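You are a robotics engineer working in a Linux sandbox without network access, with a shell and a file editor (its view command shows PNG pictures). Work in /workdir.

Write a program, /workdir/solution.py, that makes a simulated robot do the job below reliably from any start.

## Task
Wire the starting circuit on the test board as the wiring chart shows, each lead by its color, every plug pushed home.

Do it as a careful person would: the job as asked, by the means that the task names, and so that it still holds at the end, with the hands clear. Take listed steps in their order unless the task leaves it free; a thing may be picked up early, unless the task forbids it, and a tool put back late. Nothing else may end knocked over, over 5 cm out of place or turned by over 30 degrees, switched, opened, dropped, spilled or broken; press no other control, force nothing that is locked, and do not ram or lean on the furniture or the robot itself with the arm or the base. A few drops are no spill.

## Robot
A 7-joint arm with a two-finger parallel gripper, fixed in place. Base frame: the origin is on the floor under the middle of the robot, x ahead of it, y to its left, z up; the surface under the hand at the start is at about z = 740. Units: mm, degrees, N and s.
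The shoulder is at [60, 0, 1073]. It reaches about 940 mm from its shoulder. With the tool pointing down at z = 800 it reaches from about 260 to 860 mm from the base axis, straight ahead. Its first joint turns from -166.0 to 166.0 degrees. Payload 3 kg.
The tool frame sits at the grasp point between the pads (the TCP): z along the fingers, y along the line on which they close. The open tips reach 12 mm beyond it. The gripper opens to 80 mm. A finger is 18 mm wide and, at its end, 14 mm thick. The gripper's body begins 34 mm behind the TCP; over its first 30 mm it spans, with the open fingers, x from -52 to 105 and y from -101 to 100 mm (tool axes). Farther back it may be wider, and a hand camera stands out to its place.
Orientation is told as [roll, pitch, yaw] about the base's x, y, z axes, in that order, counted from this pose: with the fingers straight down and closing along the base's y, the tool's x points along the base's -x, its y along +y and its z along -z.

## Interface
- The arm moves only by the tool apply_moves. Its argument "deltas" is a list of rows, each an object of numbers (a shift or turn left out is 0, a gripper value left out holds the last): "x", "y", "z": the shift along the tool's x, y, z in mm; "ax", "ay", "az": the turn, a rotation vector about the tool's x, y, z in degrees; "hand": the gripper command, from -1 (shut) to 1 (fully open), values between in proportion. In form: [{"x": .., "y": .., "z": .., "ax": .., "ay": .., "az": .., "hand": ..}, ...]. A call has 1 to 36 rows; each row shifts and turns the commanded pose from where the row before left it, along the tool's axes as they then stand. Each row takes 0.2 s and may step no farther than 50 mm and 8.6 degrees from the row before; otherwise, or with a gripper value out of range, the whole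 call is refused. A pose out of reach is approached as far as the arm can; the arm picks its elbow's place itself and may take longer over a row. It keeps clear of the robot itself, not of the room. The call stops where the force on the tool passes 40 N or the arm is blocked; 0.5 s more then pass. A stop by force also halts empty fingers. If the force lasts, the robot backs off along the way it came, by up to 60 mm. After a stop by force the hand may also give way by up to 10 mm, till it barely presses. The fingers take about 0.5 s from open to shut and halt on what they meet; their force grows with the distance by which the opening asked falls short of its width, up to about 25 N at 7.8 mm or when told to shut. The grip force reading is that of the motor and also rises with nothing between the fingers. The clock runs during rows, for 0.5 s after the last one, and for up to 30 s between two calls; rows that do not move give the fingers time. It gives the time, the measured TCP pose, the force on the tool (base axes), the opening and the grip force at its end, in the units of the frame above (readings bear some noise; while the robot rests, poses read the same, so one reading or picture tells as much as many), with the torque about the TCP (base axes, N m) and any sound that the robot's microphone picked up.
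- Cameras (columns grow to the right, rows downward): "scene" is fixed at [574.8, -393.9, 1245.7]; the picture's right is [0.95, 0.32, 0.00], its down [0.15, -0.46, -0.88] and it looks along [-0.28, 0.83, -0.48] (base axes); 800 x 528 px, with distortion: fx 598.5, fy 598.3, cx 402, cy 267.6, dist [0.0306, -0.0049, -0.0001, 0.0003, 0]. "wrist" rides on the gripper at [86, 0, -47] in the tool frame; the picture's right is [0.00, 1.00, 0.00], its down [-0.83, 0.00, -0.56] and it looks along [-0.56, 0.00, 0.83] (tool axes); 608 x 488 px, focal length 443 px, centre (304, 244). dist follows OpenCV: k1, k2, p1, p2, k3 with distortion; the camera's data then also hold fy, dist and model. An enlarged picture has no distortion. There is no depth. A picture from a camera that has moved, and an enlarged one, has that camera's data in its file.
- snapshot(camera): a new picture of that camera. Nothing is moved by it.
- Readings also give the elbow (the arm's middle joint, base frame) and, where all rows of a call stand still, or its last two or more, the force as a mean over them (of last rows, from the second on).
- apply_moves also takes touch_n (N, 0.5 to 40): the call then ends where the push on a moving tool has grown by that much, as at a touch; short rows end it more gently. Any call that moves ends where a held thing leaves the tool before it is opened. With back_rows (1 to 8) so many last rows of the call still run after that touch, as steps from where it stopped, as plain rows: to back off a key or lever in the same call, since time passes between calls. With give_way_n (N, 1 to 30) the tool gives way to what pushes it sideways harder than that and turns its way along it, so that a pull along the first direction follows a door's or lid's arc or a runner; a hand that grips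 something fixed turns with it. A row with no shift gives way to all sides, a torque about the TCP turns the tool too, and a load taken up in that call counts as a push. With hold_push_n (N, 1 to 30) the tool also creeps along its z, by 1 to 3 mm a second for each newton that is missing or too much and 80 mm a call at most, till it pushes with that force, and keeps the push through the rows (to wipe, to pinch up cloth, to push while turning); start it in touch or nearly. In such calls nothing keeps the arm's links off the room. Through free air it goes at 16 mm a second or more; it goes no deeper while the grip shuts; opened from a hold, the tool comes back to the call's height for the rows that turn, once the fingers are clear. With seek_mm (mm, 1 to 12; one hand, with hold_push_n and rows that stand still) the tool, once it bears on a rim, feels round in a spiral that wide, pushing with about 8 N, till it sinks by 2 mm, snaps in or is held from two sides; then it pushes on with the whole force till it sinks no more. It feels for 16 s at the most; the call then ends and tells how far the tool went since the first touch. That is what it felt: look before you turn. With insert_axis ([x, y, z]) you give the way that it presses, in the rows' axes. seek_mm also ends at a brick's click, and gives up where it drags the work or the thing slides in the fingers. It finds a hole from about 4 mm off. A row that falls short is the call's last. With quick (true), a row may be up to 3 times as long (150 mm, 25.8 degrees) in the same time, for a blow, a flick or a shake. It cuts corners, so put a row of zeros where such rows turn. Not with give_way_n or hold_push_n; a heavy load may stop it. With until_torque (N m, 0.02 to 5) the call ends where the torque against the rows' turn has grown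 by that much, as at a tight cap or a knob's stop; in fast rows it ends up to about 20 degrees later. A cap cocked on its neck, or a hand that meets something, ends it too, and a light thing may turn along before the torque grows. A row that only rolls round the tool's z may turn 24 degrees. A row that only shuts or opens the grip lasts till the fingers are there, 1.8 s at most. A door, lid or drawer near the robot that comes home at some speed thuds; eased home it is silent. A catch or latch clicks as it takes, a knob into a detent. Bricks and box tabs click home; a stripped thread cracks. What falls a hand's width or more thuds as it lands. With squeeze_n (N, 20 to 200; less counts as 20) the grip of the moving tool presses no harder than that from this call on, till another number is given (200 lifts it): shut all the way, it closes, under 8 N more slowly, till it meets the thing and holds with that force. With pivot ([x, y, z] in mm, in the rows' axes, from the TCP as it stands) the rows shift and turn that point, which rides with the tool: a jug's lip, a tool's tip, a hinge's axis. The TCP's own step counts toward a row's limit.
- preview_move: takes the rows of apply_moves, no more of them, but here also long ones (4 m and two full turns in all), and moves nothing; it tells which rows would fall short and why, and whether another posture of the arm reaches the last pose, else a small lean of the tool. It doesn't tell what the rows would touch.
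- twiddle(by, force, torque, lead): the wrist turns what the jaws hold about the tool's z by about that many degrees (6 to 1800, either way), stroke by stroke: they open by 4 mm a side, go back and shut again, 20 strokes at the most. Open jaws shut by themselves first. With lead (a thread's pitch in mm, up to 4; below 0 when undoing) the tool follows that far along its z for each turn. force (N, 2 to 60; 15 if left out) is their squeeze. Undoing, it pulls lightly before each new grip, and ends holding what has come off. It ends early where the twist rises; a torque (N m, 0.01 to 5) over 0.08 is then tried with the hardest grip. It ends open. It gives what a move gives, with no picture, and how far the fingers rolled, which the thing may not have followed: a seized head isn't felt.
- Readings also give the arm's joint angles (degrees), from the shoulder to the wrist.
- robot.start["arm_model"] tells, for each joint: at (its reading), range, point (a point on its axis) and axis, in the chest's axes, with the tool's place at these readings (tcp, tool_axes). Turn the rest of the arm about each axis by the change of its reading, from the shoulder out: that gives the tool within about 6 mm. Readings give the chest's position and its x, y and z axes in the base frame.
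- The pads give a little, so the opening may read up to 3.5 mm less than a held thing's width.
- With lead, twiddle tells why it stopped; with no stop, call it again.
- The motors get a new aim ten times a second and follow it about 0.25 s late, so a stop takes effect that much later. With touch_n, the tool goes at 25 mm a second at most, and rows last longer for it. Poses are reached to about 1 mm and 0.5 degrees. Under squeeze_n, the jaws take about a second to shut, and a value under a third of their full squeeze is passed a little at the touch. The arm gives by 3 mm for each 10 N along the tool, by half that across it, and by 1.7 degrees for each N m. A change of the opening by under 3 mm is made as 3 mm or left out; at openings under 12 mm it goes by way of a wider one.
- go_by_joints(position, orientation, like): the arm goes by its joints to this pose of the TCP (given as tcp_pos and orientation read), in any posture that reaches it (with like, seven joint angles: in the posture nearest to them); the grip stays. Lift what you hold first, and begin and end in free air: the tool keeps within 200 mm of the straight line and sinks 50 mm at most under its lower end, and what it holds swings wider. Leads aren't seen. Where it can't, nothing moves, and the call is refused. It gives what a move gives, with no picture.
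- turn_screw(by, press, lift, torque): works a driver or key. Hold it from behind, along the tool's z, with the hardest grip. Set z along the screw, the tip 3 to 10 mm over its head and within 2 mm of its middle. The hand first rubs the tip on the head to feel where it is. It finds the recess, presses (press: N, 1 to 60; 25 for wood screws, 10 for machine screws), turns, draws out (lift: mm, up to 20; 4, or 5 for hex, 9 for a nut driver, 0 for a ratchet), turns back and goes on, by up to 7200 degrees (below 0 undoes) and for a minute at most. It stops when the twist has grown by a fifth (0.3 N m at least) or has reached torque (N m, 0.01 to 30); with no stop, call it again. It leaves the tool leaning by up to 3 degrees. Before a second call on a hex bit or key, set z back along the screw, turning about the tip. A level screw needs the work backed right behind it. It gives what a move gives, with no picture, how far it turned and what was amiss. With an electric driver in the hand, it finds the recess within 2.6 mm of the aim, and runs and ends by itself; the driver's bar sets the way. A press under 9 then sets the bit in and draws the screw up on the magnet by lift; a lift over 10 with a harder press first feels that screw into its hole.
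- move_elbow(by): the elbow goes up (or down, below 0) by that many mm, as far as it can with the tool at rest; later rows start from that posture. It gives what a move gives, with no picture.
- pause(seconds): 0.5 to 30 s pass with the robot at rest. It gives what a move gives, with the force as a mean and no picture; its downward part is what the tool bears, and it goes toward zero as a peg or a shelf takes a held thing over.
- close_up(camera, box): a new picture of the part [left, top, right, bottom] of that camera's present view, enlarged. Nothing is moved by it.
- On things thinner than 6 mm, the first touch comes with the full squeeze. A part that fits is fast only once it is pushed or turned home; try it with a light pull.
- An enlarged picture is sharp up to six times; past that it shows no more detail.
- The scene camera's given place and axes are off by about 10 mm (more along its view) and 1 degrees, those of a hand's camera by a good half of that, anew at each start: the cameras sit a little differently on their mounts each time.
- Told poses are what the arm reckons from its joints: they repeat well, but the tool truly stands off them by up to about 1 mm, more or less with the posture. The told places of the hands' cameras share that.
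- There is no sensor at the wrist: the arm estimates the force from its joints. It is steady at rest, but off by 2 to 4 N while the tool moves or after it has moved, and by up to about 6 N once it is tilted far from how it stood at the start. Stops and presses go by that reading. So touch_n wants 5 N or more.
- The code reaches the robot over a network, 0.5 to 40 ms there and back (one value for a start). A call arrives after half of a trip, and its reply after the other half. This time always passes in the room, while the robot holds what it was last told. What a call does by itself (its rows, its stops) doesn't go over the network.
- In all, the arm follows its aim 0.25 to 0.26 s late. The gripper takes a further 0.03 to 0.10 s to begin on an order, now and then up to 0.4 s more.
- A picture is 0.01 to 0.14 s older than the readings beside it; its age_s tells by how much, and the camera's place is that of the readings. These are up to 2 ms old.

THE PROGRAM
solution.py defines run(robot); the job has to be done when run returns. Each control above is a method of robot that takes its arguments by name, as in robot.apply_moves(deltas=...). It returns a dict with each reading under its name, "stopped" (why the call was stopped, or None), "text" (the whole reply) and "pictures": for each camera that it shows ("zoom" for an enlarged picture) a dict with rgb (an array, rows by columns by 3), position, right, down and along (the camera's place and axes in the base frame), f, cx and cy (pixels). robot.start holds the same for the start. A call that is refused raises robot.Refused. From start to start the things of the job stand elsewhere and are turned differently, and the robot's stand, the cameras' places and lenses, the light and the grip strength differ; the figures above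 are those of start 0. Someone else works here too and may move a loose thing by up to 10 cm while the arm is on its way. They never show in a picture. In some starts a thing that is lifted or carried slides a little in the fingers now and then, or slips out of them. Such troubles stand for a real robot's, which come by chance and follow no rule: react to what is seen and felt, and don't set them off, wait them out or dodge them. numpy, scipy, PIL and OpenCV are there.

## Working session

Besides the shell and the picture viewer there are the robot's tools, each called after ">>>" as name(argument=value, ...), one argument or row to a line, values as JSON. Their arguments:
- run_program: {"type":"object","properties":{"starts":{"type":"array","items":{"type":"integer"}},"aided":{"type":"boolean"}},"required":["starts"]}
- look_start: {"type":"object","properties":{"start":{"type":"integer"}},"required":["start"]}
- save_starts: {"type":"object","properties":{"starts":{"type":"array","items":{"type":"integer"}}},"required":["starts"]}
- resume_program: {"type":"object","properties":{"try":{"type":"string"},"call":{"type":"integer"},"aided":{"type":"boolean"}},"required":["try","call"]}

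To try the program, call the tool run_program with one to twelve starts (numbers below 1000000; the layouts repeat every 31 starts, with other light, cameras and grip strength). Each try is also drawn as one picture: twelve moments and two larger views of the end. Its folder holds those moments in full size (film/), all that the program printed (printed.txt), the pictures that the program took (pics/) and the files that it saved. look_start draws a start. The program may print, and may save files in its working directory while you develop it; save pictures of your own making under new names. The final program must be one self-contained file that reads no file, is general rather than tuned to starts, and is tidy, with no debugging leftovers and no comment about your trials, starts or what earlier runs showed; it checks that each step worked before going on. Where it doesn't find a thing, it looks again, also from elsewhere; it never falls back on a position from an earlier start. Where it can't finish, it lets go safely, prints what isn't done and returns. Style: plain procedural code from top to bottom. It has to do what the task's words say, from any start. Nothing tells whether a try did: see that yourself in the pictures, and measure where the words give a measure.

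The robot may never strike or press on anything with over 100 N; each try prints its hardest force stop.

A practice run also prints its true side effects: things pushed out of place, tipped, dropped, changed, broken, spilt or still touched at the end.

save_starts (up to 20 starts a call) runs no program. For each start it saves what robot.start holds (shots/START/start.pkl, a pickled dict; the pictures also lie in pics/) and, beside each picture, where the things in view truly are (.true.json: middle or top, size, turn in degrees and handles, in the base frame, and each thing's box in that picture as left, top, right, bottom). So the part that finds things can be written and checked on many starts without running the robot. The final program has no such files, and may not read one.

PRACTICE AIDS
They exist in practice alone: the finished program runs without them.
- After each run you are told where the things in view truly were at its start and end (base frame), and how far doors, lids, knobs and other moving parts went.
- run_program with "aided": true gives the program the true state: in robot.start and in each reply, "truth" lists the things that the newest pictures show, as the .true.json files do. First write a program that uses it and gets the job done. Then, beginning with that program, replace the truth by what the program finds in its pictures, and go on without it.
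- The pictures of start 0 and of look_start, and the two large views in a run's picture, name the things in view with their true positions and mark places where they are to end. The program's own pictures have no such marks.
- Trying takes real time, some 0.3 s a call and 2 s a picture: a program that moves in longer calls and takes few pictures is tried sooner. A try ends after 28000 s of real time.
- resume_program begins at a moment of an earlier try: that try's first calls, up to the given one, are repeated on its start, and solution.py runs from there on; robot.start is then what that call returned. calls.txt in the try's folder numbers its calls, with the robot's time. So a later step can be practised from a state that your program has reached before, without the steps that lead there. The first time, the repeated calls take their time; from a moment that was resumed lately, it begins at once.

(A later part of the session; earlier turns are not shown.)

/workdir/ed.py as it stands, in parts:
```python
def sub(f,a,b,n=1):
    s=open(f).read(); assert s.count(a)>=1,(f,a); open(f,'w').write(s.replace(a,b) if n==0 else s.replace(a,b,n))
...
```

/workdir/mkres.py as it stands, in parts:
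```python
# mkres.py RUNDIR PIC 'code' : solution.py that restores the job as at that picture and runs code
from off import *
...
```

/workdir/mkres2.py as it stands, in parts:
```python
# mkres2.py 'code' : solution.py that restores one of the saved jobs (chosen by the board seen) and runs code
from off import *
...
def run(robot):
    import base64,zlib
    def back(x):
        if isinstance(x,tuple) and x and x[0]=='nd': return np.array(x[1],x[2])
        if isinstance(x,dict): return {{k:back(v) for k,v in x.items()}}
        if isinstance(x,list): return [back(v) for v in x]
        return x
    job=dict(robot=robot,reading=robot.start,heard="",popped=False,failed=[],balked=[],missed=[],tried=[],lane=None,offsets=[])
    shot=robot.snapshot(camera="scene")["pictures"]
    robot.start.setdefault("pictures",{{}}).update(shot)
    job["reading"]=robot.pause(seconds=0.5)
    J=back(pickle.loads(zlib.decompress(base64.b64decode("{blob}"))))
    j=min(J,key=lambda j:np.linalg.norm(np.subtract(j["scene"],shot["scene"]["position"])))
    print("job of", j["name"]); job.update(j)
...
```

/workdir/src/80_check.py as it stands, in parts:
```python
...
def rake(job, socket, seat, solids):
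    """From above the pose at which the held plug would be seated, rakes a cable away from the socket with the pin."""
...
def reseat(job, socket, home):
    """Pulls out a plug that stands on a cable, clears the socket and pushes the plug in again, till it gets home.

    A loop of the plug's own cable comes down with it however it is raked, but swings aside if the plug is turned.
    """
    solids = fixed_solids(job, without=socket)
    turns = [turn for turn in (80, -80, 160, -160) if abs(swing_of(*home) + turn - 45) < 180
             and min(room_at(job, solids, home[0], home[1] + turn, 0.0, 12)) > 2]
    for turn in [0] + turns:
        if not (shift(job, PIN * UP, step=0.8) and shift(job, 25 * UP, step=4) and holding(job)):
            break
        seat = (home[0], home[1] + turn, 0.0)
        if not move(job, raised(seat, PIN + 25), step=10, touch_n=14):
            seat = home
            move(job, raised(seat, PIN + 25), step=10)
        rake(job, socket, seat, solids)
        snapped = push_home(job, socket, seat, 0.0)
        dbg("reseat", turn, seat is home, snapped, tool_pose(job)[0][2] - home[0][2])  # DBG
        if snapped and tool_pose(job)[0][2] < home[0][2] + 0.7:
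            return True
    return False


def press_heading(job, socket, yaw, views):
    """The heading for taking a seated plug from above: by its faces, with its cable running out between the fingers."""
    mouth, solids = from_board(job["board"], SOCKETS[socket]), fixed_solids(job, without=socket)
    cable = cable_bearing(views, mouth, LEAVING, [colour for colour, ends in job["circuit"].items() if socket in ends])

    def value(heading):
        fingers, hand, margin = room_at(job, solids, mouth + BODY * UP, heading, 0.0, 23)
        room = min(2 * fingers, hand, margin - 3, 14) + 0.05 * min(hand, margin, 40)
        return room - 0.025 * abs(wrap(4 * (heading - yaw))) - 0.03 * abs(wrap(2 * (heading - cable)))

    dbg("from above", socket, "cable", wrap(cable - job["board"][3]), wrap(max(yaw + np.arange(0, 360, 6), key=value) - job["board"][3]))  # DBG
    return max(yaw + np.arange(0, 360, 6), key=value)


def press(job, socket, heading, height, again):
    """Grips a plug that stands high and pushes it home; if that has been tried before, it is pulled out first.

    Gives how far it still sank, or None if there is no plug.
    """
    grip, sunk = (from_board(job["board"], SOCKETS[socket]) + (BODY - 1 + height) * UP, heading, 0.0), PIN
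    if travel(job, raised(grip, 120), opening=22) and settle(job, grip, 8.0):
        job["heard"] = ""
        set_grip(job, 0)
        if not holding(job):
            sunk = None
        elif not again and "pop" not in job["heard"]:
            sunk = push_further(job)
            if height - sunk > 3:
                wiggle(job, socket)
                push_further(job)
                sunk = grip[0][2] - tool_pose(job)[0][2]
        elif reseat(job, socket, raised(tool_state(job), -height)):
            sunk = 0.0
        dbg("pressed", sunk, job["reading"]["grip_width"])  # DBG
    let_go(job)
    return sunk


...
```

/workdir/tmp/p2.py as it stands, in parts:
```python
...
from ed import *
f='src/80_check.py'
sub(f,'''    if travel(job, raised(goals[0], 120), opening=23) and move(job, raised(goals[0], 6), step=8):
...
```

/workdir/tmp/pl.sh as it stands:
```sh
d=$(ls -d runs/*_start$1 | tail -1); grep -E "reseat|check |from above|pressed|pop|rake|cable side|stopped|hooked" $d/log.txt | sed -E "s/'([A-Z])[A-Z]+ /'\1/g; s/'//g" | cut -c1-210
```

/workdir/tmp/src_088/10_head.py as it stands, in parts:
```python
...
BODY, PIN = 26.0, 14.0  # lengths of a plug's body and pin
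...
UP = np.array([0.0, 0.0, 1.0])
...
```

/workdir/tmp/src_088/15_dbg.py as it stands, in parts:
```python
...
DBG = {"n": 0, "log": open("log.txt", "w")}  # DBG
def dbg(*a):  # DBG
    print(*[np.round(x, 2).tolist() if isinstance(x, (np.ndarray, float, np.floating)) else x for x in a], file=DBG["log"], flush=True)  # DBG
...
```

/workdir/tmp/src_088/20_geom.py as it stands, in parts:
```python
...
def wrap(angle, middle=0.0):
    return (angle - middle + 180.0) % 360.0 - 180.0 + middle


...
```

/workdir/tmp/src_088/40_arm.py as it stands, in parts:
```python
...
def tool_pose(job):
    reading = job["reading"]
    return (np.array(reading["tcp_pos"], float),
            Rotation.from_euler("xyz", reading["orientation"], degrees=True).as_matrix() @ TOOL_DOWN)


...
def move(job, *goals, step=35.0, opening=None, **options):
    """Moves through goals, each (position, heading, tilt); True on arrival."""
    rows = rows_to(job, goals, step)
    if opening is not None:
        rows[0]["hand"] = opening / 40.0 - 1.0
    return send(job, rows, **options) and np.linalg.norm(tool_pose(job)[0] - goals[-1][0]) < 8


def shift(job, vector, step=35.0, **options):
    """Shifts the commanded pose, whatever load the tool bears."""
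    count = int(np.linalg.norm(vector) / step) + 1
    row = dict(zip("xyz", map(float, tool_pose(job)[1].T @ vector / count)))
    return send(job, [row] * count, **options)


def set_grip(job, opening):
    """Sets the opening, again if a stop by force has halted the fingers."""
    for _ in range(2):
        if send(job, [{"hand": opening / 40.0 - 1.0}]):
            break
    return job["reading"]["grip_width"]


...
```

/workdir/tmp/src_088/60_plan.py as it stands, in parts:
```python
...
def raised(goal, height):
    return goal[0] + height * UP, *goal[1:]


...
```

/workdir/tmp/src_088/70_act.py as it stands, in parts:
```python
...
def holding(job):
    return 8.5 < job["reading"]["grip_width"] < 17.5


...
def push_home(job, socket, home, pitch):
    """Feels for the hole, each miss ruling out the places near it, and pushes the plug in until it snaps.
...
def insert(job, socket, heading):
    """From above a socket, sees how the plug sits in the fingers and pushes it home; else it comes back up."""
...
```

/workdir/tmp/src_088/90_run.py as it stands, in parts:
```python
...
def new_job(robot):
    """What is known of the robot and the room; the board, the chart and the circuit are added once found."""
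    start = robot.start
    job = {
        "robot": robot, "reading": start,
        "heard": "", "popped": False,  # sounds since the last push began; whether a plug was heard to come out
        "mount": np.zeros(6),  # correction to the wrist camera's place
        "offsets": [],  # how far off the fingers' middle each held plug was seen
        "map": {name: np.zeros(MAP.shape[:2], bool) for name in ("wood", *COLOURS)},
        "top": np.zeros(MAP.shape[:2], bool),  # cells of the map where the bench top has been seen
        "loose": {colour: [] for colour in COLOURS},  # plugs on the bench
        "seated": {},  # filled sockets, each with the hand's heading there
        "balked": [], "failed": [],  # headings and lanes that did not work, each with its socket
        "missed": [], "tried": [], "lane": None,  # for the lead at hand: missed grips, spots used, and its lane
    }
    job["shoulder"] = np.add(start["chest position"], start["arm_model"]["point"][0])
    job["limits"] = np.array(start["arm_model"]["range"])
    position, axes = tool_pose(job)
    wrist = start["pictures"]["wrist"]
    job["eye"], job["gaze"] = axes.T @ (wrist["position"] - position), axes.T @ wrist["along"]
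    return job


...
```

View /workdir/tmp/m1.png

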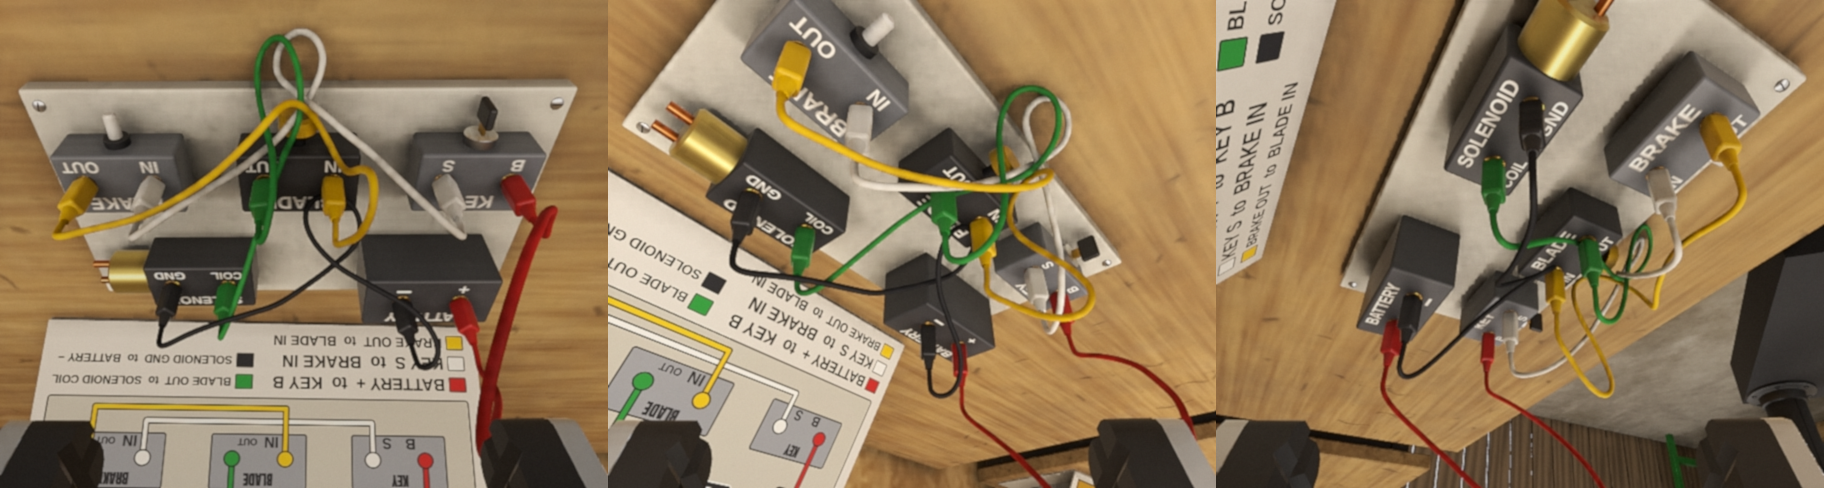

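```bash
cd /workdir && cat runs/0[4-9]*/log.txt | grep "^pressed" | awk '{print $3}' | sort -n | uniq -c; grep -B8 -E "^pressed [^ ]+ (1[2-7]|11\.[6-9])" runs/0[6-9]*/log.txt | grep -E "from above|pressed" | cut -c1-120; python - <<'E'
import glob,re,collections
C=collections.Counter()
for f in glob.glob('runs/06[2-9]*/log.txt'):
    L=open(f).read().split('\n')
    for i,l in enumerate(L):
        if l.startswith('high'):
            m=[re.search(r' w ([\d.]+)',x) for x in L[i-3:i]]; m=[x for x in m if x]
            if m: C[float(m[-1][1])]+=1
print(sorted(C.items()))
E
```

```text
     16 0.0
      2 GND
      4 OUT
      1 S
      2 1.8
      2 2.8
      1 2.9
      4 11.0
      2 11.1
     14 11.2
     65 11.3
      6 11.4
     20 11.5
      2 11.6
      4 11.7
      4 12.0
      1 12.2
      1 12.4
      1 12.7
      1 13.8
      1 14.7
      1 15.1
      1 15.6
      4 15.9
      1 16.2
      1 22.8
      1 23.0
      1 23.1
      1 23.5
runs/060_start64/log.txt:pressed 0.2 12.0
runs/062_start82/log.txt:pressed 3.2 16.2
runs/062_start85/log.txt:pressed 0.4 12.0
runs/062_start85/log.txt:pressed 1.8 11.6
runs/063_start101/log.txt:pressed 2.2 12.7
runs/069_start133/log.txt:pressed 2.1 15.9
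runs/069_start141/log.txt:pressed 0.7 11.7
runs/069_start146/log.txt:pressed 2.2 12.0
runs/069_start146/log.txt:pressed 0.7 15.9
runs/069_start146/log.txt:pressed 0.1 13.8
runs/070_start146/log.txt:pressed 2.4 12.0
runs/070_start146/log.txt:pressed 2.0 14.7
runs/070_start146/log.txt:pressed 1.6 15.9
runs/075_start72/log.txt:pressed 1.2 11.7
runs/080_start146/log.txt:pressed 2.0 11.7
runs/083_start146/log.txt:pressed 2.3 11.7
runs/085_start149/log.txt:pressed 0.0 11.6
runs/085_start149/log.txt:pressed 3.6 15.9
runs/093_start165/log.txt:pressed 0.4 12.2
[(10.9, 1), (11.0, 6), (11.1, 12), (11.2, 91), (11.3, 31), (11.4, 76), (11.5, 95), (11.6, 47), (15.1, 2), (15.3, 1), (15.4, 1), (15.6, 4), (15.7, 1), (15.8, 2)]
```

```bash
cd /workdir && python - <<'E'
import sys; sys.path.insert(0,'.')
from ed import *
f='src/80_check.py'
s=open(f).read()
a=s.index('    for turn in [0] + turns:'); b=s.index('def press_heading(')
new='''    for turn in [0] + turns:
        seat = (home[0], home[1] + turn, 0.0)
        out = shift(job, PIN * UP, step=0.8) and move(job, raised(seat, PIN + 25), step=8, touch_n=14)
        if not holding(job):
            break
        if out:
            rake(job, socket, seat, solids)
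        snapped = push_home(job, socket, seat if out else home, 0.0)
        dbg("reseat", turn, out, snapped, tool_pose(job)[0][2] - home[0][2])  # DBG
        if snapped and tool_pose(job)[0][2] < home[0][2] + 1.1:
            return True
    return False


'''
new=new.replace('''        out = shift(job, PIN * UP, step=0.8) and move(job, raised(seat, PIN + 25), step=8, touch_n=14)
''','''        out = (shift(job, PIN * UP, step=0.8) and shift(job, 25 * UP, step=4, touch_n=14)
               and move(job, raised(seat, PIN + 25), step=10, touch_n=14))
''')
open(f,'w').write(s[:a]+new+s[b:])
sub(f,'''        return room - 0.025 * abs(wrap(4 * (heading - yaw))) - 0.03 * abs(wrap(2 * (heading - cable)))
''','''        room -= 8 * sum(name == socket and abs(wrap(2 * (heading - old))) < 50 for name, old in job["pinched"])
        return room - 0.025 * abs(wrap(4 * (heading - yaw))) - 0.03 * abs(wrap(2 * (heading - cable)))
''')
sub(f,'''        set_grip(job, 0)
        if not holding(job):
            sunk = None
''','''        if set_grip(job, 0) > 11.9:
            # A plug that is pinched together with a cable would spring from the fingers once it is out.
            job["pinched"].append((socket, heading))
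            again = False
        if not holding(job):
            sunk = None
''')
sub('src/90_run.py','''        "missed": [], "tried"''','''        "pinched": [],  # headings at which the fingers did not close flat on a seated plug, each with its socket
        "missed": [], "tried"''')
sub('mkres2.py','failed=[],','failed=[],pinched=[],')
sub('mkres.py','failed=[],','failed=[],pinched=[],')
E
sed -n '/^def rake/,$p' src/80_check.py | grep -v "# DBG"
```

```text
def rake(job, socket, seat, solids):
    """From above the pose at which the held plug would be seated, rakes a cable away from the socket with the pin."""
    side = cable_bearing([photograph(job)], from_board(job["board"], SOCKETS[socket]), PASSING, COLOURS)
    for aside in (9, -9):
        ways = ([(seat[0] + spin(side + veer) @ [ahead, aside, PIN + up], *seat[1:])
                 for ahead, up in ((-7, 10), (-7, -2.5), (reach, -2.5), (reach, 10))]
                for reach in (35, 25, 17) for veer in (0, 30, -30))
        way = next((way for way in ways if min(min(room_at(job, solids, *goal, 12)) for goal in way) > 2), [])
        if way and settle(job, way[0]):
            for leg in np.diff([goal[0] for goal in way], axis=0):
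                shift(job, leg, step=2.5, touch_n=20)
    move(job, raised(seat, PIN + 10), step=10)


def reseat(job, socket, home):
    """Pulls out a plug that stands on a cable, clears the socket and pushes the plug in again, till it gets home.

    A loop of the plug's own cable comes down with it however it is raked, but swings aside if the plug is turned.
    """
    solids = fixed_solids(job, without=socket)
    turns = [turn for turn in (80, -80, 160, -160) if abs(swing_of(*home) + turn - 45) < 180
             and min(room_at(job, solids, home[0], home[1] + turn, 0.0, 12)) > 2]
    for turn in [0] + turns:
        seat = (home[0], home[1] + turn, 0.0)
        out = (shift(job, PIN * UP, step=0.8) and shift(job, 25 * UP, step=4, touch_n=14)
               and move(job, raised(seat, PIN + 25), step=10, touch_n=14))
        if not holding(job):
            break
        if out:
            rake(job, socket, seat, solids)
        snapped = push_home(job, socket, seat if out else home, 0.0)
        if snapped and tool_pose(job)[0][2] < home[0][2] + 1.1:
            return True
    return False


def press_heading(job, socket, yaw, views):
    """The heading for taking a seated plug from above: by its faces, with its cable running out between the fingers."""
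    mouth, solids = from_board(job["board"], SOCKETS[socket]), fixed_solids(job, without=socket)
    cable = cable_bearing(views, mouth, LEAVING, [colour for colour, ends in job["circuit"].items() if socket in ends])

    def value(heading):
        fingers, hand, margin = room_at(job, solids, mouth + BODY * UP, heading, 0.0, 23)
        room = min(2 * fingers, hand, margin - 3, 14) + 0.05 * min(hand, margin, 40)
        room -= 8 * sum(name == socket and abs(wrap(2 * (heading - old))) < 50 for name, old in job["pinched"])
        return room - 0.025 * abs(wrap(4 * (heading - yaw))) - 0.03 * abs(wrap(2 * (heading - cable)))

    return max(yaw + np.arange(0, 360, 6), key=value)


def press(job, socket, heading, height, again):
    """Grips a plug that stands high and pushes it home; if that has been tried before, it is pulled out first.

    Gives how far it still sank, or None if there is no plug.
    """
    grip, sunk = (from_board(job["board"], SOCKETS[socket]) + (BODY - 1 + height) * UP, heading, 0.0), PIN
    if travel(job, raised(grip, 120), opening=22) and settle(job, grip, 8.0):
        job["heard"] = ""
        if set_grip(job, 0) > 11.9:
            # A plug that is pinched together with a cable would spring from the fingers once it is out.
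            job["pinched"].append((socket, heading))
            again = False
        if not holding(job):
            sunk = None
        elif not again and "pop" not in job["heard"]:
            sunk = push_further(job)
            if height - sunk > 3:
                wiggle(job, socket)
                push_further(job)
                sunk = grip[0][2] - tool_pose(job)[0][2]
        elif reseat(job, socket, raised(tool_state(job), -height)):
            sunk = 0.0
    let_go(job)
    return sunk


def check_board(job):
    """Looks at every plug that was put in, presses those that stand high and strikes off those that are out.

    Gives the sockets whose plugs it could not confirm to be home.
    """
    pressed, doubtful = {}, []
    for rounds_left in range(6, -1, -1):
        job["popped"] = False
        wholes, views = socket_views(job)
        seen = {name: fit_standing(job, name, views[name]) if views[name] else (0.0, 0.0, 0.0) for name in views}
        clear = {name: height for name, (score, height, _) in seen.items() if score > 0.65}
        level = np.clip(np.percentile(list(clear.values()) or [0], 35), -0.2, 0.6)
        firm = [name for name, sunk in pressed.items() if sunk < 1.5]
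        doubtful = [name for name in seen
                    if (clear[name] - level > (1.3 if name in firm else 0.9) if name in clear else name not in firm)]
        if not doubtful or not rounds_left:
            break
        for name in doubtful:
            height, yaw = (clear[name] - level, seen[name][2]) if name in clear else (2.0, job["seated"][name])
            heading = press_heading(job, name, yaw, wholes)
            pressed[name] = press(job, name, heading, height, name in pressed and name in clear)
            if pressed[name] is None:
                del job["seated"][name], pressed[name]
    return doubtful
```

```bash
cd /workdir && sed -i 's/for rounds_left in range(6, -1, -1):/for rounds_left in range(8, -1, -1):/' src/80_check.py && python final.py && cp solution.py tmp/solution_097_clean.py && rm -rf tmp/src_097 && cp -r src tmp/src_097 && cat src/*.py > solution.py
```

```text
unused top: []
undefined in move {'step', 'opening'}
1794 lines; 0 over 120
```

>>> run_program(
  starts=[164,165,195,196,226,227],
)

```text
start 164: the program ran to its end; ended at 1382 s after 990 calls; force stops 0; side effects: none; picture: runs/097_start164/film.png
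truly, at the start (base frame, mm): red jumper lead middle [592.0, 256.0, 744.0]; red bullet plug middle [471.0, 277.0, 746.0], turned -90.0 degrees; red bullet plug middle [461.0, 234.0, 746.0], turned -86.0 degrees; white jumper lead middle [662.0, -354.0, 743.0]; white bullet plug middle [539.0, -390.0, 746.0], turned -64.0 degrees; white bullet plug middle [559.0, -429.0, 746.0], turned -64.0 degrees; yellow jumper lead middle [581.0, 133.0, 743.0]; yellow bullet plug middle [472.0, 173.0, 746.0], turned -120.0 degrees; yellow bullet plug middle [450.0, 135.0, 746.0], turned -120.0 degrees; green jumper lead middle [692.0, 288.0, 743.0]; green bullet plug middle [585.0, 370.0, 746.0], turned -120.0 degrees; green bullet plug middle [589.0, 338.0, 746.0], turned -134.0 degrees; black jumper lead middle [728.0, -267.0, 743.0]; black bullet plug middle [603.0, -293.0, 746.0], turned -68.0 degrees; black bullet plug middle [619.0, -334.0, 746.0], turned -68.0 degrees
truly, at the end (base frame, mm): red jumper lead middle [580.0, 0.0, 823.0]; red bullet plug middle [656.0, 56.0, 813.0], turned -70.0 degrees; red bullet plug middle [566.0, 73.0, 791.0], turned 109.0 degrees; white jumper lead middle [616.0, -55.0, 808.0]; white bullet plug middle [566.0, 31.0, 790.0], turned -126.0 degrees; white bullet plug middle [566.0, -151.0, 791.0], turned -68.0 degrees; yellow jumper lead middle [555.0, -79.0, 825.0]; yellow bullet plug middle [566.0, -193.0, 791.0], turned 82.0 degrees; yellow bullet plug middle [566.0, -39.0, 791.0], turned -87.0 degrees; green jumper lead middle [575.0, -145.0, 822.0]; green bullet plug middle [566.0, -81.0, 791.0], turned 9.0 degrees; green bullet plug middle [656.0, -114.0, 797.0], turned 61.0 degrees; black jumper lead middle [604.0, -63.0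, 824.0]; black bullet plug middle [656.0, 14.0, 813.0], turned -29.0 degrees; black bullet plug middle [656.0, -156.0, 797.0], turned 69.0 degrees; wiring chart middle [909.0, -166.0, 873.0], turned -75.0 degrees
All five leads are wired and every plug is home.

start 165: the program ran to its end; ended at 1081 s after 710 calls; force stops 0; side effects: none; picture: runs/097_start165/film.png
truly, at the start (base frame, mm): red jumper lead middle [158.0, 714.0, 743.0]; red bullet plug middle [53.0, 642.0, 746.0], turned -46.0 degrees; red bullet plug middle [83.0, 610.0, 746.0], turned -46.0 degrees; white jumper lead middle [576.0, 251.0, 743.0]; white bullet plug middle [477.0, 170.0, 746.0], turned -41.0 degrees; white bullet plug middle [510.0, 141.0, 746.0], turned -41.0 degrees; yellow jumper lead middle [110.0, 591.0, 743.0]; yellow bullet plug middle [1.0, 524.0, 746.0], turned -48.0 degrees; yellow bullet plug middle [30.0, 491.0, 746.0], turned -48.0 degrees; green jumper lead middle [7.0, 655.0, 743.0]; green bullet plug middle [-112.0, 626.0, 746.0], turned -77.0 degrees; green bullet plug middle [-102.0, 583.0, 746.0], turned -77.0 degrees; black jumper lead middle [427.0, 226.0, 743.0]; black bullet plug middle [300.0, 230.0, 746.0], turned -86.0 degrees; black bullet plug middle [306.0, 188.0, 746.0], turned -82.0 degrees
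truly, at the end (base frame, mm): red jumper lead middle [198.0, 454.0, 897.0]; red bullet plug middle [247.0, 539.0, 813.0], turned -85.0 degrees; red bullet plug middle [172.0, 487.0, 791.0], turned 155.0 degrees; white jumper lead middle [239.0, 366.0, 800.0]; white bullet plug middle [330.0, 329.0, 791.0], turned 179.0 degrees; white bullet plug middle [202.0, 457.0, 791.0], turned -90.0 degrees; yellow jumper lead middle [268.0, 352.0, 826.0]; yellow bullet plug middle [360.0, 299.0, 791.0], turned 69.0 degrees; yellow bullet plug middle [251.0, 408.0, 791.0], turned -50.0 degrees; green jumper lead middle [256.0, 375.0, 815.0]; green bullet plug middle [281.0, 378.0, 791.0], turned 55.0 degrees; green bullet plug middle [368.0, 419.0, 797.0], turned 84.0 degrees; black jumper lead middle [298.0, 436.0, 827.0]; black bullet plug middle [277.0, 509.0, 813.0], turned 0.0 degrees; black bullet plug middle [397.0, 389.0, 797.0], turned 85.0 degrees; wiring chart middle [501.0, 571.0, 873.0], turned -47.0 degrees
All five leads are wired and every plug is home.

start 195: the program ran to its end; ended at 1110 s after 780 calls; force stops 2, the hardest at 40 N; side effects: none; picture: runs/097_start195/film.png
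truly, at the start (base frame, mm): red jumper lead middle [592.0, 256.0, 744.0]; red bullet plug middle [471.0, 277.0, 746.0], turned -90.0 degrees; red bullet plug middle [461.0, 234.0, 746.0], turned -86.0 degrees; white jumper lead middle [662.0, -354.0, 743.0]; white bullet plug middle [539.0, -390.0, 746.0], turned -64.0 degrees; white bullet plug middle [559.0, -429.0, 746.0], turned -64.0 degrees; yellow jumper lead middle [581.0, 133.0, 743.0]; yellow bullet plug middle [472.0, 173.0, 746.0], turned -120.0 degrees; yellow bullet plug middle [450.0, 135.0, 746.0], turned -120.0 degrees; green jumper lead middle [692.0, 288.0, 743.0]; green bullet plug middle [585.0, 370.0, 746.0], turned -120.0 degrees; green bullet plug middle [589.0, 338.0, 746.0], turned -134.0 degrees; black jumper lead middle [728.0, -267.0, 743.0]; black bullet plug middle [603.0, -293.0, 746.0], turned -68.0 degrees; black bullet plug middle [619.0, -334.0, 746.0], turned -68.0 degrees
truly, at the end (base frame, mm): red jumper lead middle [585.0, 111.0, 842.0]; red bullet plug middle [656.0, 56.0, 813.0], turned 19.0 degrees; red bullet plug middle [566.0, 73.0, 791.0], turned 110.0 degrees; white jumper lead middle [501.0, -48.0, 849.0]; white bullet plug middle [566.0, 31.0, 791.0], turned -126.0 degrees; white bullet plug middle [566.0, -151.0, 791.0], turned -69.0 degrees; yellow jumper lead middle [587.0, -71.0, 804.0]; yellow bullet plug middle [566.0, -193.0, 791.0], turned 50.0 degrees; yellow bullet plug middle [566.0, -39.0, 791.0], turned -95.0 degrees; green jumper lead middle [554.0, -138.0, 820.0]; green bullet plug middle [656.0, -114.0, 797.0], turned -14.0 degrees; green bullet plug middle [566.0, -81.0, 791.0], turned 100.0 degrees; black jumper lead middle [604.0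, -63.0, 832.0]; black bullet plug middle [656.0, 14.0, 813.0], turned -30.0 degrees; black bullet plug middle [656.0, -156.0, 797.0], turned 70.0 degrees; wiring chart middle [909.0, -166.0, 873.0], turned -75.0 degrees
All five leads are wired and every plug is home.

start 196: the program ran to its end; ended at 1064 s after 701 calls; force stops 0; side effects: none; picture: runs/097_start196/film.png
truly, at the start (base frame, mm): red jumper lead middle [158.0, 714.0, 743.0]; red bullet plug middle [53.0, 642.0, 746.0], turned -46.0 degrees; red bullet plug middle [83.0, 610.0, 746.0], turned -46.0 degrees; white jumper lead middle [576.0, 251.0, 743.0]; white bullet plug middle [477.0, 170.0, 746.0], turned -41.0 degrees; white bullet plug middle [510.0, 141.0, 746.0], turned -41.0 degrees; yellow jumper lead middle [110.0, 591.0, 743.0]; yellow bullet plug middle [1.0, 524.0, 746.0], turned -48.0 degrees; yellow bullet plug middle [30.0, 491.0, 746.0], turned -48.0 degrees; green jumper lead middle [7.0, 655.0, 743.0]; green bullet plug middle [-112.0, 626.0, 746.0], turned -77.0 degrees; green bullet plug middle [-102.0, 583.0, 746.0], turned -77.0 degrees; black jumper lead middle [427.0, 226.0, 743.0]; black bullet plug middle [300.0, 230.0, 746.0], turned -86.0 degrees; black bullet plug middle [306.0, 188.0, 746.0], turned -82.0 degrees
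truly, at the end (base frame, mm): red jumper lead middle [203.0, 449.0, 889.0]; red bullet plug middle [248.0, 539.0, 813.0], turned -84.0 degrees; red bullet plug middle [172.0, 487.0, 791.0], turned 155.0 degrees; white jumper lead middle [234.0, 363.0, 808.0]; white bullet plug middle [330.0, 329.0, 791.0], turned 179.0 degrees; white bullet plug middle [202.0, 457.0, 791.0], turned -90.0 degrees; yellow jumper lead middle [280.0, 364.0, 833.0]; yellow bullet plug middle [360.0, 299.0, 791.0], turned 70.0 degrees; yellow bullet plug middle [251.0, 408.0, 791.0], turned -50.0 degrees; green jumper lead middle [266.0, 362.0, 812.0]; green bullet plug middle [281.0, 378.0, 791.0], turned 54.0 degrees; green bullet plug middle [368.0, 419.0, 797.0], turned 85.0 degrees; black jumper lead middle [289.0, 442.0, 829.0]; black bullet plug middle [277.0, 509.0, 813.0], turned 1.0 degrees; black bullet plug middle [397.0, 389.0, 797.0], turned 84.0 degrees; wiring chart middle [501.0, 571.0, 873.0], turned -47.0 degrees
All five leads are wired and every plug is home.

start 226: the program ran to its end; ended at 1006 s after 675 calls; force stops 0; side effects: none; picture: runs/097_start226/film.png
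truly, at the start (base frame, mm): red jumper lead middle [592.0, 256.0, 744.0]; red bullet plug middle [471.0, 277.0, 746.0], turned -90.0 degrees; red bullet plug middle [461.0, 234.0, 746.0], turned -86.0 degrees; white jumper lead middle [662.0, -354.0, 743.0]; white bullet plug middle [539.0, -390.0, 746.0], turned -64.0 degrees; white bullet plug middle [559.0, -429.0, 746.0], turned -64.0 degrees; yellow jumper lead middle [581.0, 133.0, 743.0]; yellow bullet plug middle [472.0, 173.0, 746.0], turned -120.0 degrees; yellow bullet plug middle [450.0, 135.0, 746.0], turned -120.0 degrees; green jumper lead middle [692.0, 288.0, 743.0]; green bullet plug middle [585.0, 370.0, 746.0], turned -120.0 degrees; green bullet plug middle [589.0, 338.0, 746.0], turned -134.0 degrees; black jumper lead middle [728.0, -267.0, 743.0]; black bullet plug middle [603.0, -293.0, 746.0], turned -68.0 degrees; black bullet plug middle [619.0, -334.0, 746.0], turned -68.0 degrees
truly, at the end (base frame, mm): red jumper lead middle [567.0, 8.0, 876.0]; red bullet plug middle [656.0, 56.0, 813.0], turned -70.0 degrees; red bullet plug middle [566.0, 73.0, 790.0], turned 110.0 degrees; white jumper lead middle [501.0, -48.0, 845.0]; white bullet plug middle [566.0, 31.0, 791.0], turned -127.0 degrees; white bullet plug middle [566.0, -151.0, 791.0], turned -68.0 degrees; yellow jumper lead middle [587.0, -73.0, 821.0]; yellow bullet plug middle [566.0, -193.0, 791.0], turned 49.0 degrees; yellow bullet plug middle [566.0, -39.0, 791.0], turned -94.0 degrees; green jumper lead middle [554.0, -138.0, 821.0]; green bullet plug middle [656.0, -114.0, 797.0], turned -15.0 degrees; green bullet plug middle [566.0, -81.0, 791.0], turned 100.0 degrees; black jumper lead middle [603.0,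 -63.0, 836.0]; black bullet plug middle [656.0, 14.0, 813.0], turned -30.0 degrees; black bullet plug middle [656.0, -156.0, 797.0], turned 70.0 degrees; wiring chart middle [909.0, -166.0, 873.0], turned -75.0 degrees
All five leads are wired and every plug is home.

start 227: the program ran to its end; ended at 1262 s after 894 calls; force stops 0; side effects: none; picture: runs/097_start227/film.png
truly, at the start (base frame, mm): red jumper lead middle [158.0, 714.0, 743.0]; red bullet plug middle [53.0, 642.0, 746.0], turned -46.0 degrees; red bullet plug middle [83.0, 610.0, 746.0], turned -46.0 degrees; white jumper lead middle [576.0, 251.0, 743.0]; white bullet plug middle [477.0, 170.0, 746.0], turned -41.0 degrees; white bullet plug middle [510.0, 141.0, 746.0], turned -41.0 degrees; yellow jumper lead middle [110.0, 591.0, 743.0]; yellow bullet plug middle [1.0, 524.0, 746.0], turned -48.0 degrees; yellow bullet plug middle [30.0, 491.0, 746.0], turned -48.0 degrees; green jumper lead middle [7.0, 655.0, 743.0]; green bullet plug middle [-112.0, 626.0, 746.0], turned -77.0 degrees; green bullet plug middle [-102.0, 583.0, 746.0], turned -77.0 degrees; black jumper lead middle [427.0, 226.0, 743.0]; black bullet plug middle [300.0, 230.0, 746.0], turned -86.0 degrees; black bullet plug middle [306.0, 188.0, 746.0], turned -82.0 degrees
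truly, at the end (base frame, mm): red jumper lead middle [214.0, 437.0, 851.0]; red bullet plug middle [248.0, 539.0, 813.0], turned -85.0 degrees; red bullet plug middle [172.0, 487.0, 791.0], turned 155.0 degrees; white jumper lead middle [231.0, 362.0, 808.0]; white bullet plug middle [330.0, 329.0, 791.0], turned 179.0 degrees; white bullet plug middle [202.0, 457.0, 791.0], turned -90.0 degrees; yellow jumper lead middle [255.0, 316.0, 811.0]; yellow bullet plug middle [360.0, 299.0, 791.0], turned 70.0 degrees; yellow bullet plug middle [251.0, 408.0, 791.0], turned -140.0 degrees; green jumper lead middle [308.0, 337.0, 826.0]; green bullet plug middle [281.0, 378.0, 791.0], turned 144.0 degrees; green bullet plug middle [368.0, 419.0, 797.0], turned 86.0 degrees; black jumper lead middle [298.0, 437.0, 827.0]; black bullet plug middle [277.0, 509.0, 813.0], turned 1.0 degrees; black bullet plug middle [397.0, 389.0, 797.0], turned 85.0 degrees; wiring chart middle [501.0, 571.0, 873.0], turned -47.0 degrees
All five leads are wired and every plug is home.
```

```bash
cd /workdir; ls -d runs/09[5-9]* runs/1* 2>/dev/null; cmp <(cat src/*.py) solution.py && echo "solution.py = debug build"; diff -r src tmp/src_097 && echo "src = src_097"; for s in 164 165 195 196 226 227; do echo == $s; sh tmp/pl.sh $s | grep -v "^rake\|^cable side" | cut -c1-190; done
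```

```text
runs/095_start72
runs/096_start146
runs/097_start164
runs/097_start165
runs/097_start195
runs/097_start196
runs/097_start226
runs/097_start227
solution.py = debug build
src = src_097
== 164
   mv t=214.8 n=21 [-45.0, 9.6, 129.4] sw 141 tilt -41 F [-3.2, 0.4, -5.1] w 23.1 [-32, 42, 28, 94, 5, 82, -146]  stopped in row 9: the force on the tool changed by as much as was asked; the
hooked [-33.77, 23.54, 121.84] 45
   scene 3 hooked
   mv t=226.5 n=14 [-34.1, 24.2, 154.5] sw 137 tilt 46 F [2.4, -0.4, -4.2] w 23.1 [13, 17, -14, 130, -92, 27, -49]  stopped in row 5: the force on the tool changed by as much as was asked; t
hooked [-84.9, 40.45, 121.84] 45
   scene 4 hooked
check 0.19 {BIN: 0.77 0.3, KS: 0.75 1.2, SCOIL: 0.85 0.0, BOUT: 0.86 -0.0, BOUT: 0.84 0.0, BIN: 0.85 2.5, KB: 0.83 -0.1, B+: 0.83 -0.0, SGND: 0.82 0.0, B-: 0.82 -0.1}
from above KEY S cable 19.96 -125.29
pressed 0.9 11.2
from above BLADE IN cable -160.04 176.96
pressed 0.4 11.2
check 0.33 {BIN: 0.77 -0.6, KS: 0.71 -0.1, SCOIL: 0.86 0.3, BOUT: 0.82 0.2, BOUT: 0.84 0.1, BIN: 0.84 2.2, KB: 0.84 0.1, B+: 0.81 -0.0, SGND: 0.80 0.3, B-: 0.81 -0.1}
from above BLADE IN cable -160.04 -178.16
   mv t=1285.8 n=18 [-21.5, -45.0, 84.7] sw -84 tilt -0 F [0.4, 1.4, -0.9] w 11.2 [7, 20, -10, 136, 7, 25, 79] pop 
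reseat 0 True True 0.12
pressed 0.0 11.2
check 0.09 {BIN: 0.74 0.4, KS: 0.72 0.1, SCOIL: 0.84 -0.1, BOUT: 0.80 0.0, BOUT: 0.83 -0.0, BIN: 0.81 -0.7, KB: 0.82 -0.1, B+: 0.81 0.2, SGND: 0.80 0.2, B-: 0.81 0.1}
== 165
   mv t=352.5 n=4 [329.6, -74.9, 22.4] sw -77 tilt 0 F [-0.3, 0.3, 2.2] w 15.4 [19, 23, 0, 146, 2, 11, 77]  stopped in row 4: the force on the tool changed by as much as was asked; the comma
check 0.14 {BIN: 0.72 0.1, KS: 0.73 0.5, SCOIL: 0.81 0.3, BOUT: 0.73 -0.0, BOUT: 0.80 -0.2, BIN: 0.78 0.7, KB: 0.77 0.3, B+: 0.74 -0.1, SGND: 0.81 -0.1, B-: 0.76 0.2}
== 195
   mv t=204.8 n=21 [-45.6, 8.7, 131.7] sw 141 tilt -41 F [-3.8, -1.2, -5.6] w 23.2 [-44, 47, 43, 95, -6, 82, -139]  stopped in row 10: the force on the tool changed by as much as was asked; 
hooked [-33.85, 24.34, 121.77] 45
   scene 3 hooked
   mv t=216.7 n=14 [-34.2, 25.5, 158.6] sw 138 tilt 46 F [0.9, -2.7, -3.8] w 23.2 [-8, 16, 9, 130, -96, 32, -49]  stopped in row 6: the force on the tool changed by as much as was asked; the
hooked [-85.11, 40.86, 121.77] 45
   scene 4 hooked
   mv t=692.3 n=3 [-315.4, -126.3, 15.5] sw -110 tilt 49 F [-1.1, -2.0, -1.2] w 26.4 [20, 32, 0, 131, 87, 47, 23]  stopped in row 3: the force on the tool passed its limit at 40 N (the readi
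check -0.04 {BIN: 0.73 1.0, KS: 0.67 -0.1, BOUT: 0.78 0.3, SCOIL: 0.80 0.3, BOUT: 0.78 0.5, BIN: 0.79 -0.0, KB: 0.79 -0.2, B+: 0.76 0.1, SGND: 0.79 0.4, B-: 0.76 -0.1}
from above BRAKE IN cable -140.07 -159.07
   mv t=1046.9 n=1 [90.1, -43.2, 72.2] sw -54 tilt -0 F [-1.0, -1.7, 0.9] w 12.7 [12, 27, -26, 130, 25, 27, 35]  stopped in row 1: the force on the tool passed its limit at 40 N (the reading
pressed 0.0 11.8
check 0.08 {BIN: 0.76 0.3, KS: 0.68 0.7, BOUT: 0.79 0.3, SCOIL: 0.82 0.1, BOUT: 0.78 0.3, BIN: 0.79 -0.5, KB: 0.81 -0.4, B+: 0.80 -0.0, SGND: 0.80 0.6, B-: 0.79 -0.0}
== 196
check 0.39 {BIN: 0.80 0.3, KS: 0.75 0.3, SCOIL: 0.87 0.0, BOUT: 0.79 0.0, BOUT: 0.84 -0.0, BIN: 0.83 0.0, KB: 0.81 0.2, B+: 0.85 -0.2, SGND: 0.85 -0.1, B-: 0.79 0.0}
== 226
   mv t=217.2 n=21 [-45.4, 8.9, 130.0] sw 141 tilt -41 F [-1.0, 1.6, -2.7] w 23.2 [-42, 46, 40, 95, -3, 82, -141]  stopped in row 9: the force on the tool changed by as much as was asked; th
hooked [-33.9, 24.07, 122.24] 45
   scene 3 hooked
   mv t=228.8 n=14 [-33.9, 25.5, 155.6] sw 138 tilt 46 F [1.1, -1.4, -3.6] w 23.2 [-4, 16, 5, 130, -95, 31, -50]  stopped in row 5: the force on the tool changed by as much as was asked; the
hooked [-85.12, 40.68, 122.24] 45
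   scene 4 hooked
check 0.15 {BIN: 0.77 0.5, KS: 0.76 0.9, BOUT: 0.85 0.1, SCOIL: 0.83 0.2, BOUT: 0.80 -0.2, BIN: 0.85 0.3, KB: 0.86 -0.2, B+: 0.83 0.2, SGND: 0.81 -0.2, B-: 0.82 -0.0}
== 227
check -0.19 {BIN: 0.72 0.8, KS: 0.66 -0.1, SCOIL: 0.84 0.8, BOUT: 0.82 0.7, BOUT: 0.78 -0.1, BIN: 0.81 1.1, KB: 0.74 -0.1, B+: 0.77 0.5, SGND: 0.82 0.4, B-: 0.75 -0.1}
from above BLADE IN cable -84.94 85.56
pressed 0.4 11.5
check 0.16 {BIN: 0.75 0.6, KS: 0.71 -0.1, SCOIL: 0.86 0.3, BOUT: 0.85 0.7, BOUT: 0.83 0.1, BIN: 0.83 0.0, KB: 0.78 -0.5, B+: 0.79 -0.0, SGND: 0.83 0.1, B-: 0.77 -0.2}
```

```bash
cd /workdir && python final.py && cmp solution.py tmp/solution_097_clean.py && echo same && grep -n -i -E "dbg|truth|pickle|open\(|imwrite" solution.py
```

```text
unused top: []
undefined in move {'opening', 'step'}
1794 lines; 0 over 120
same
```

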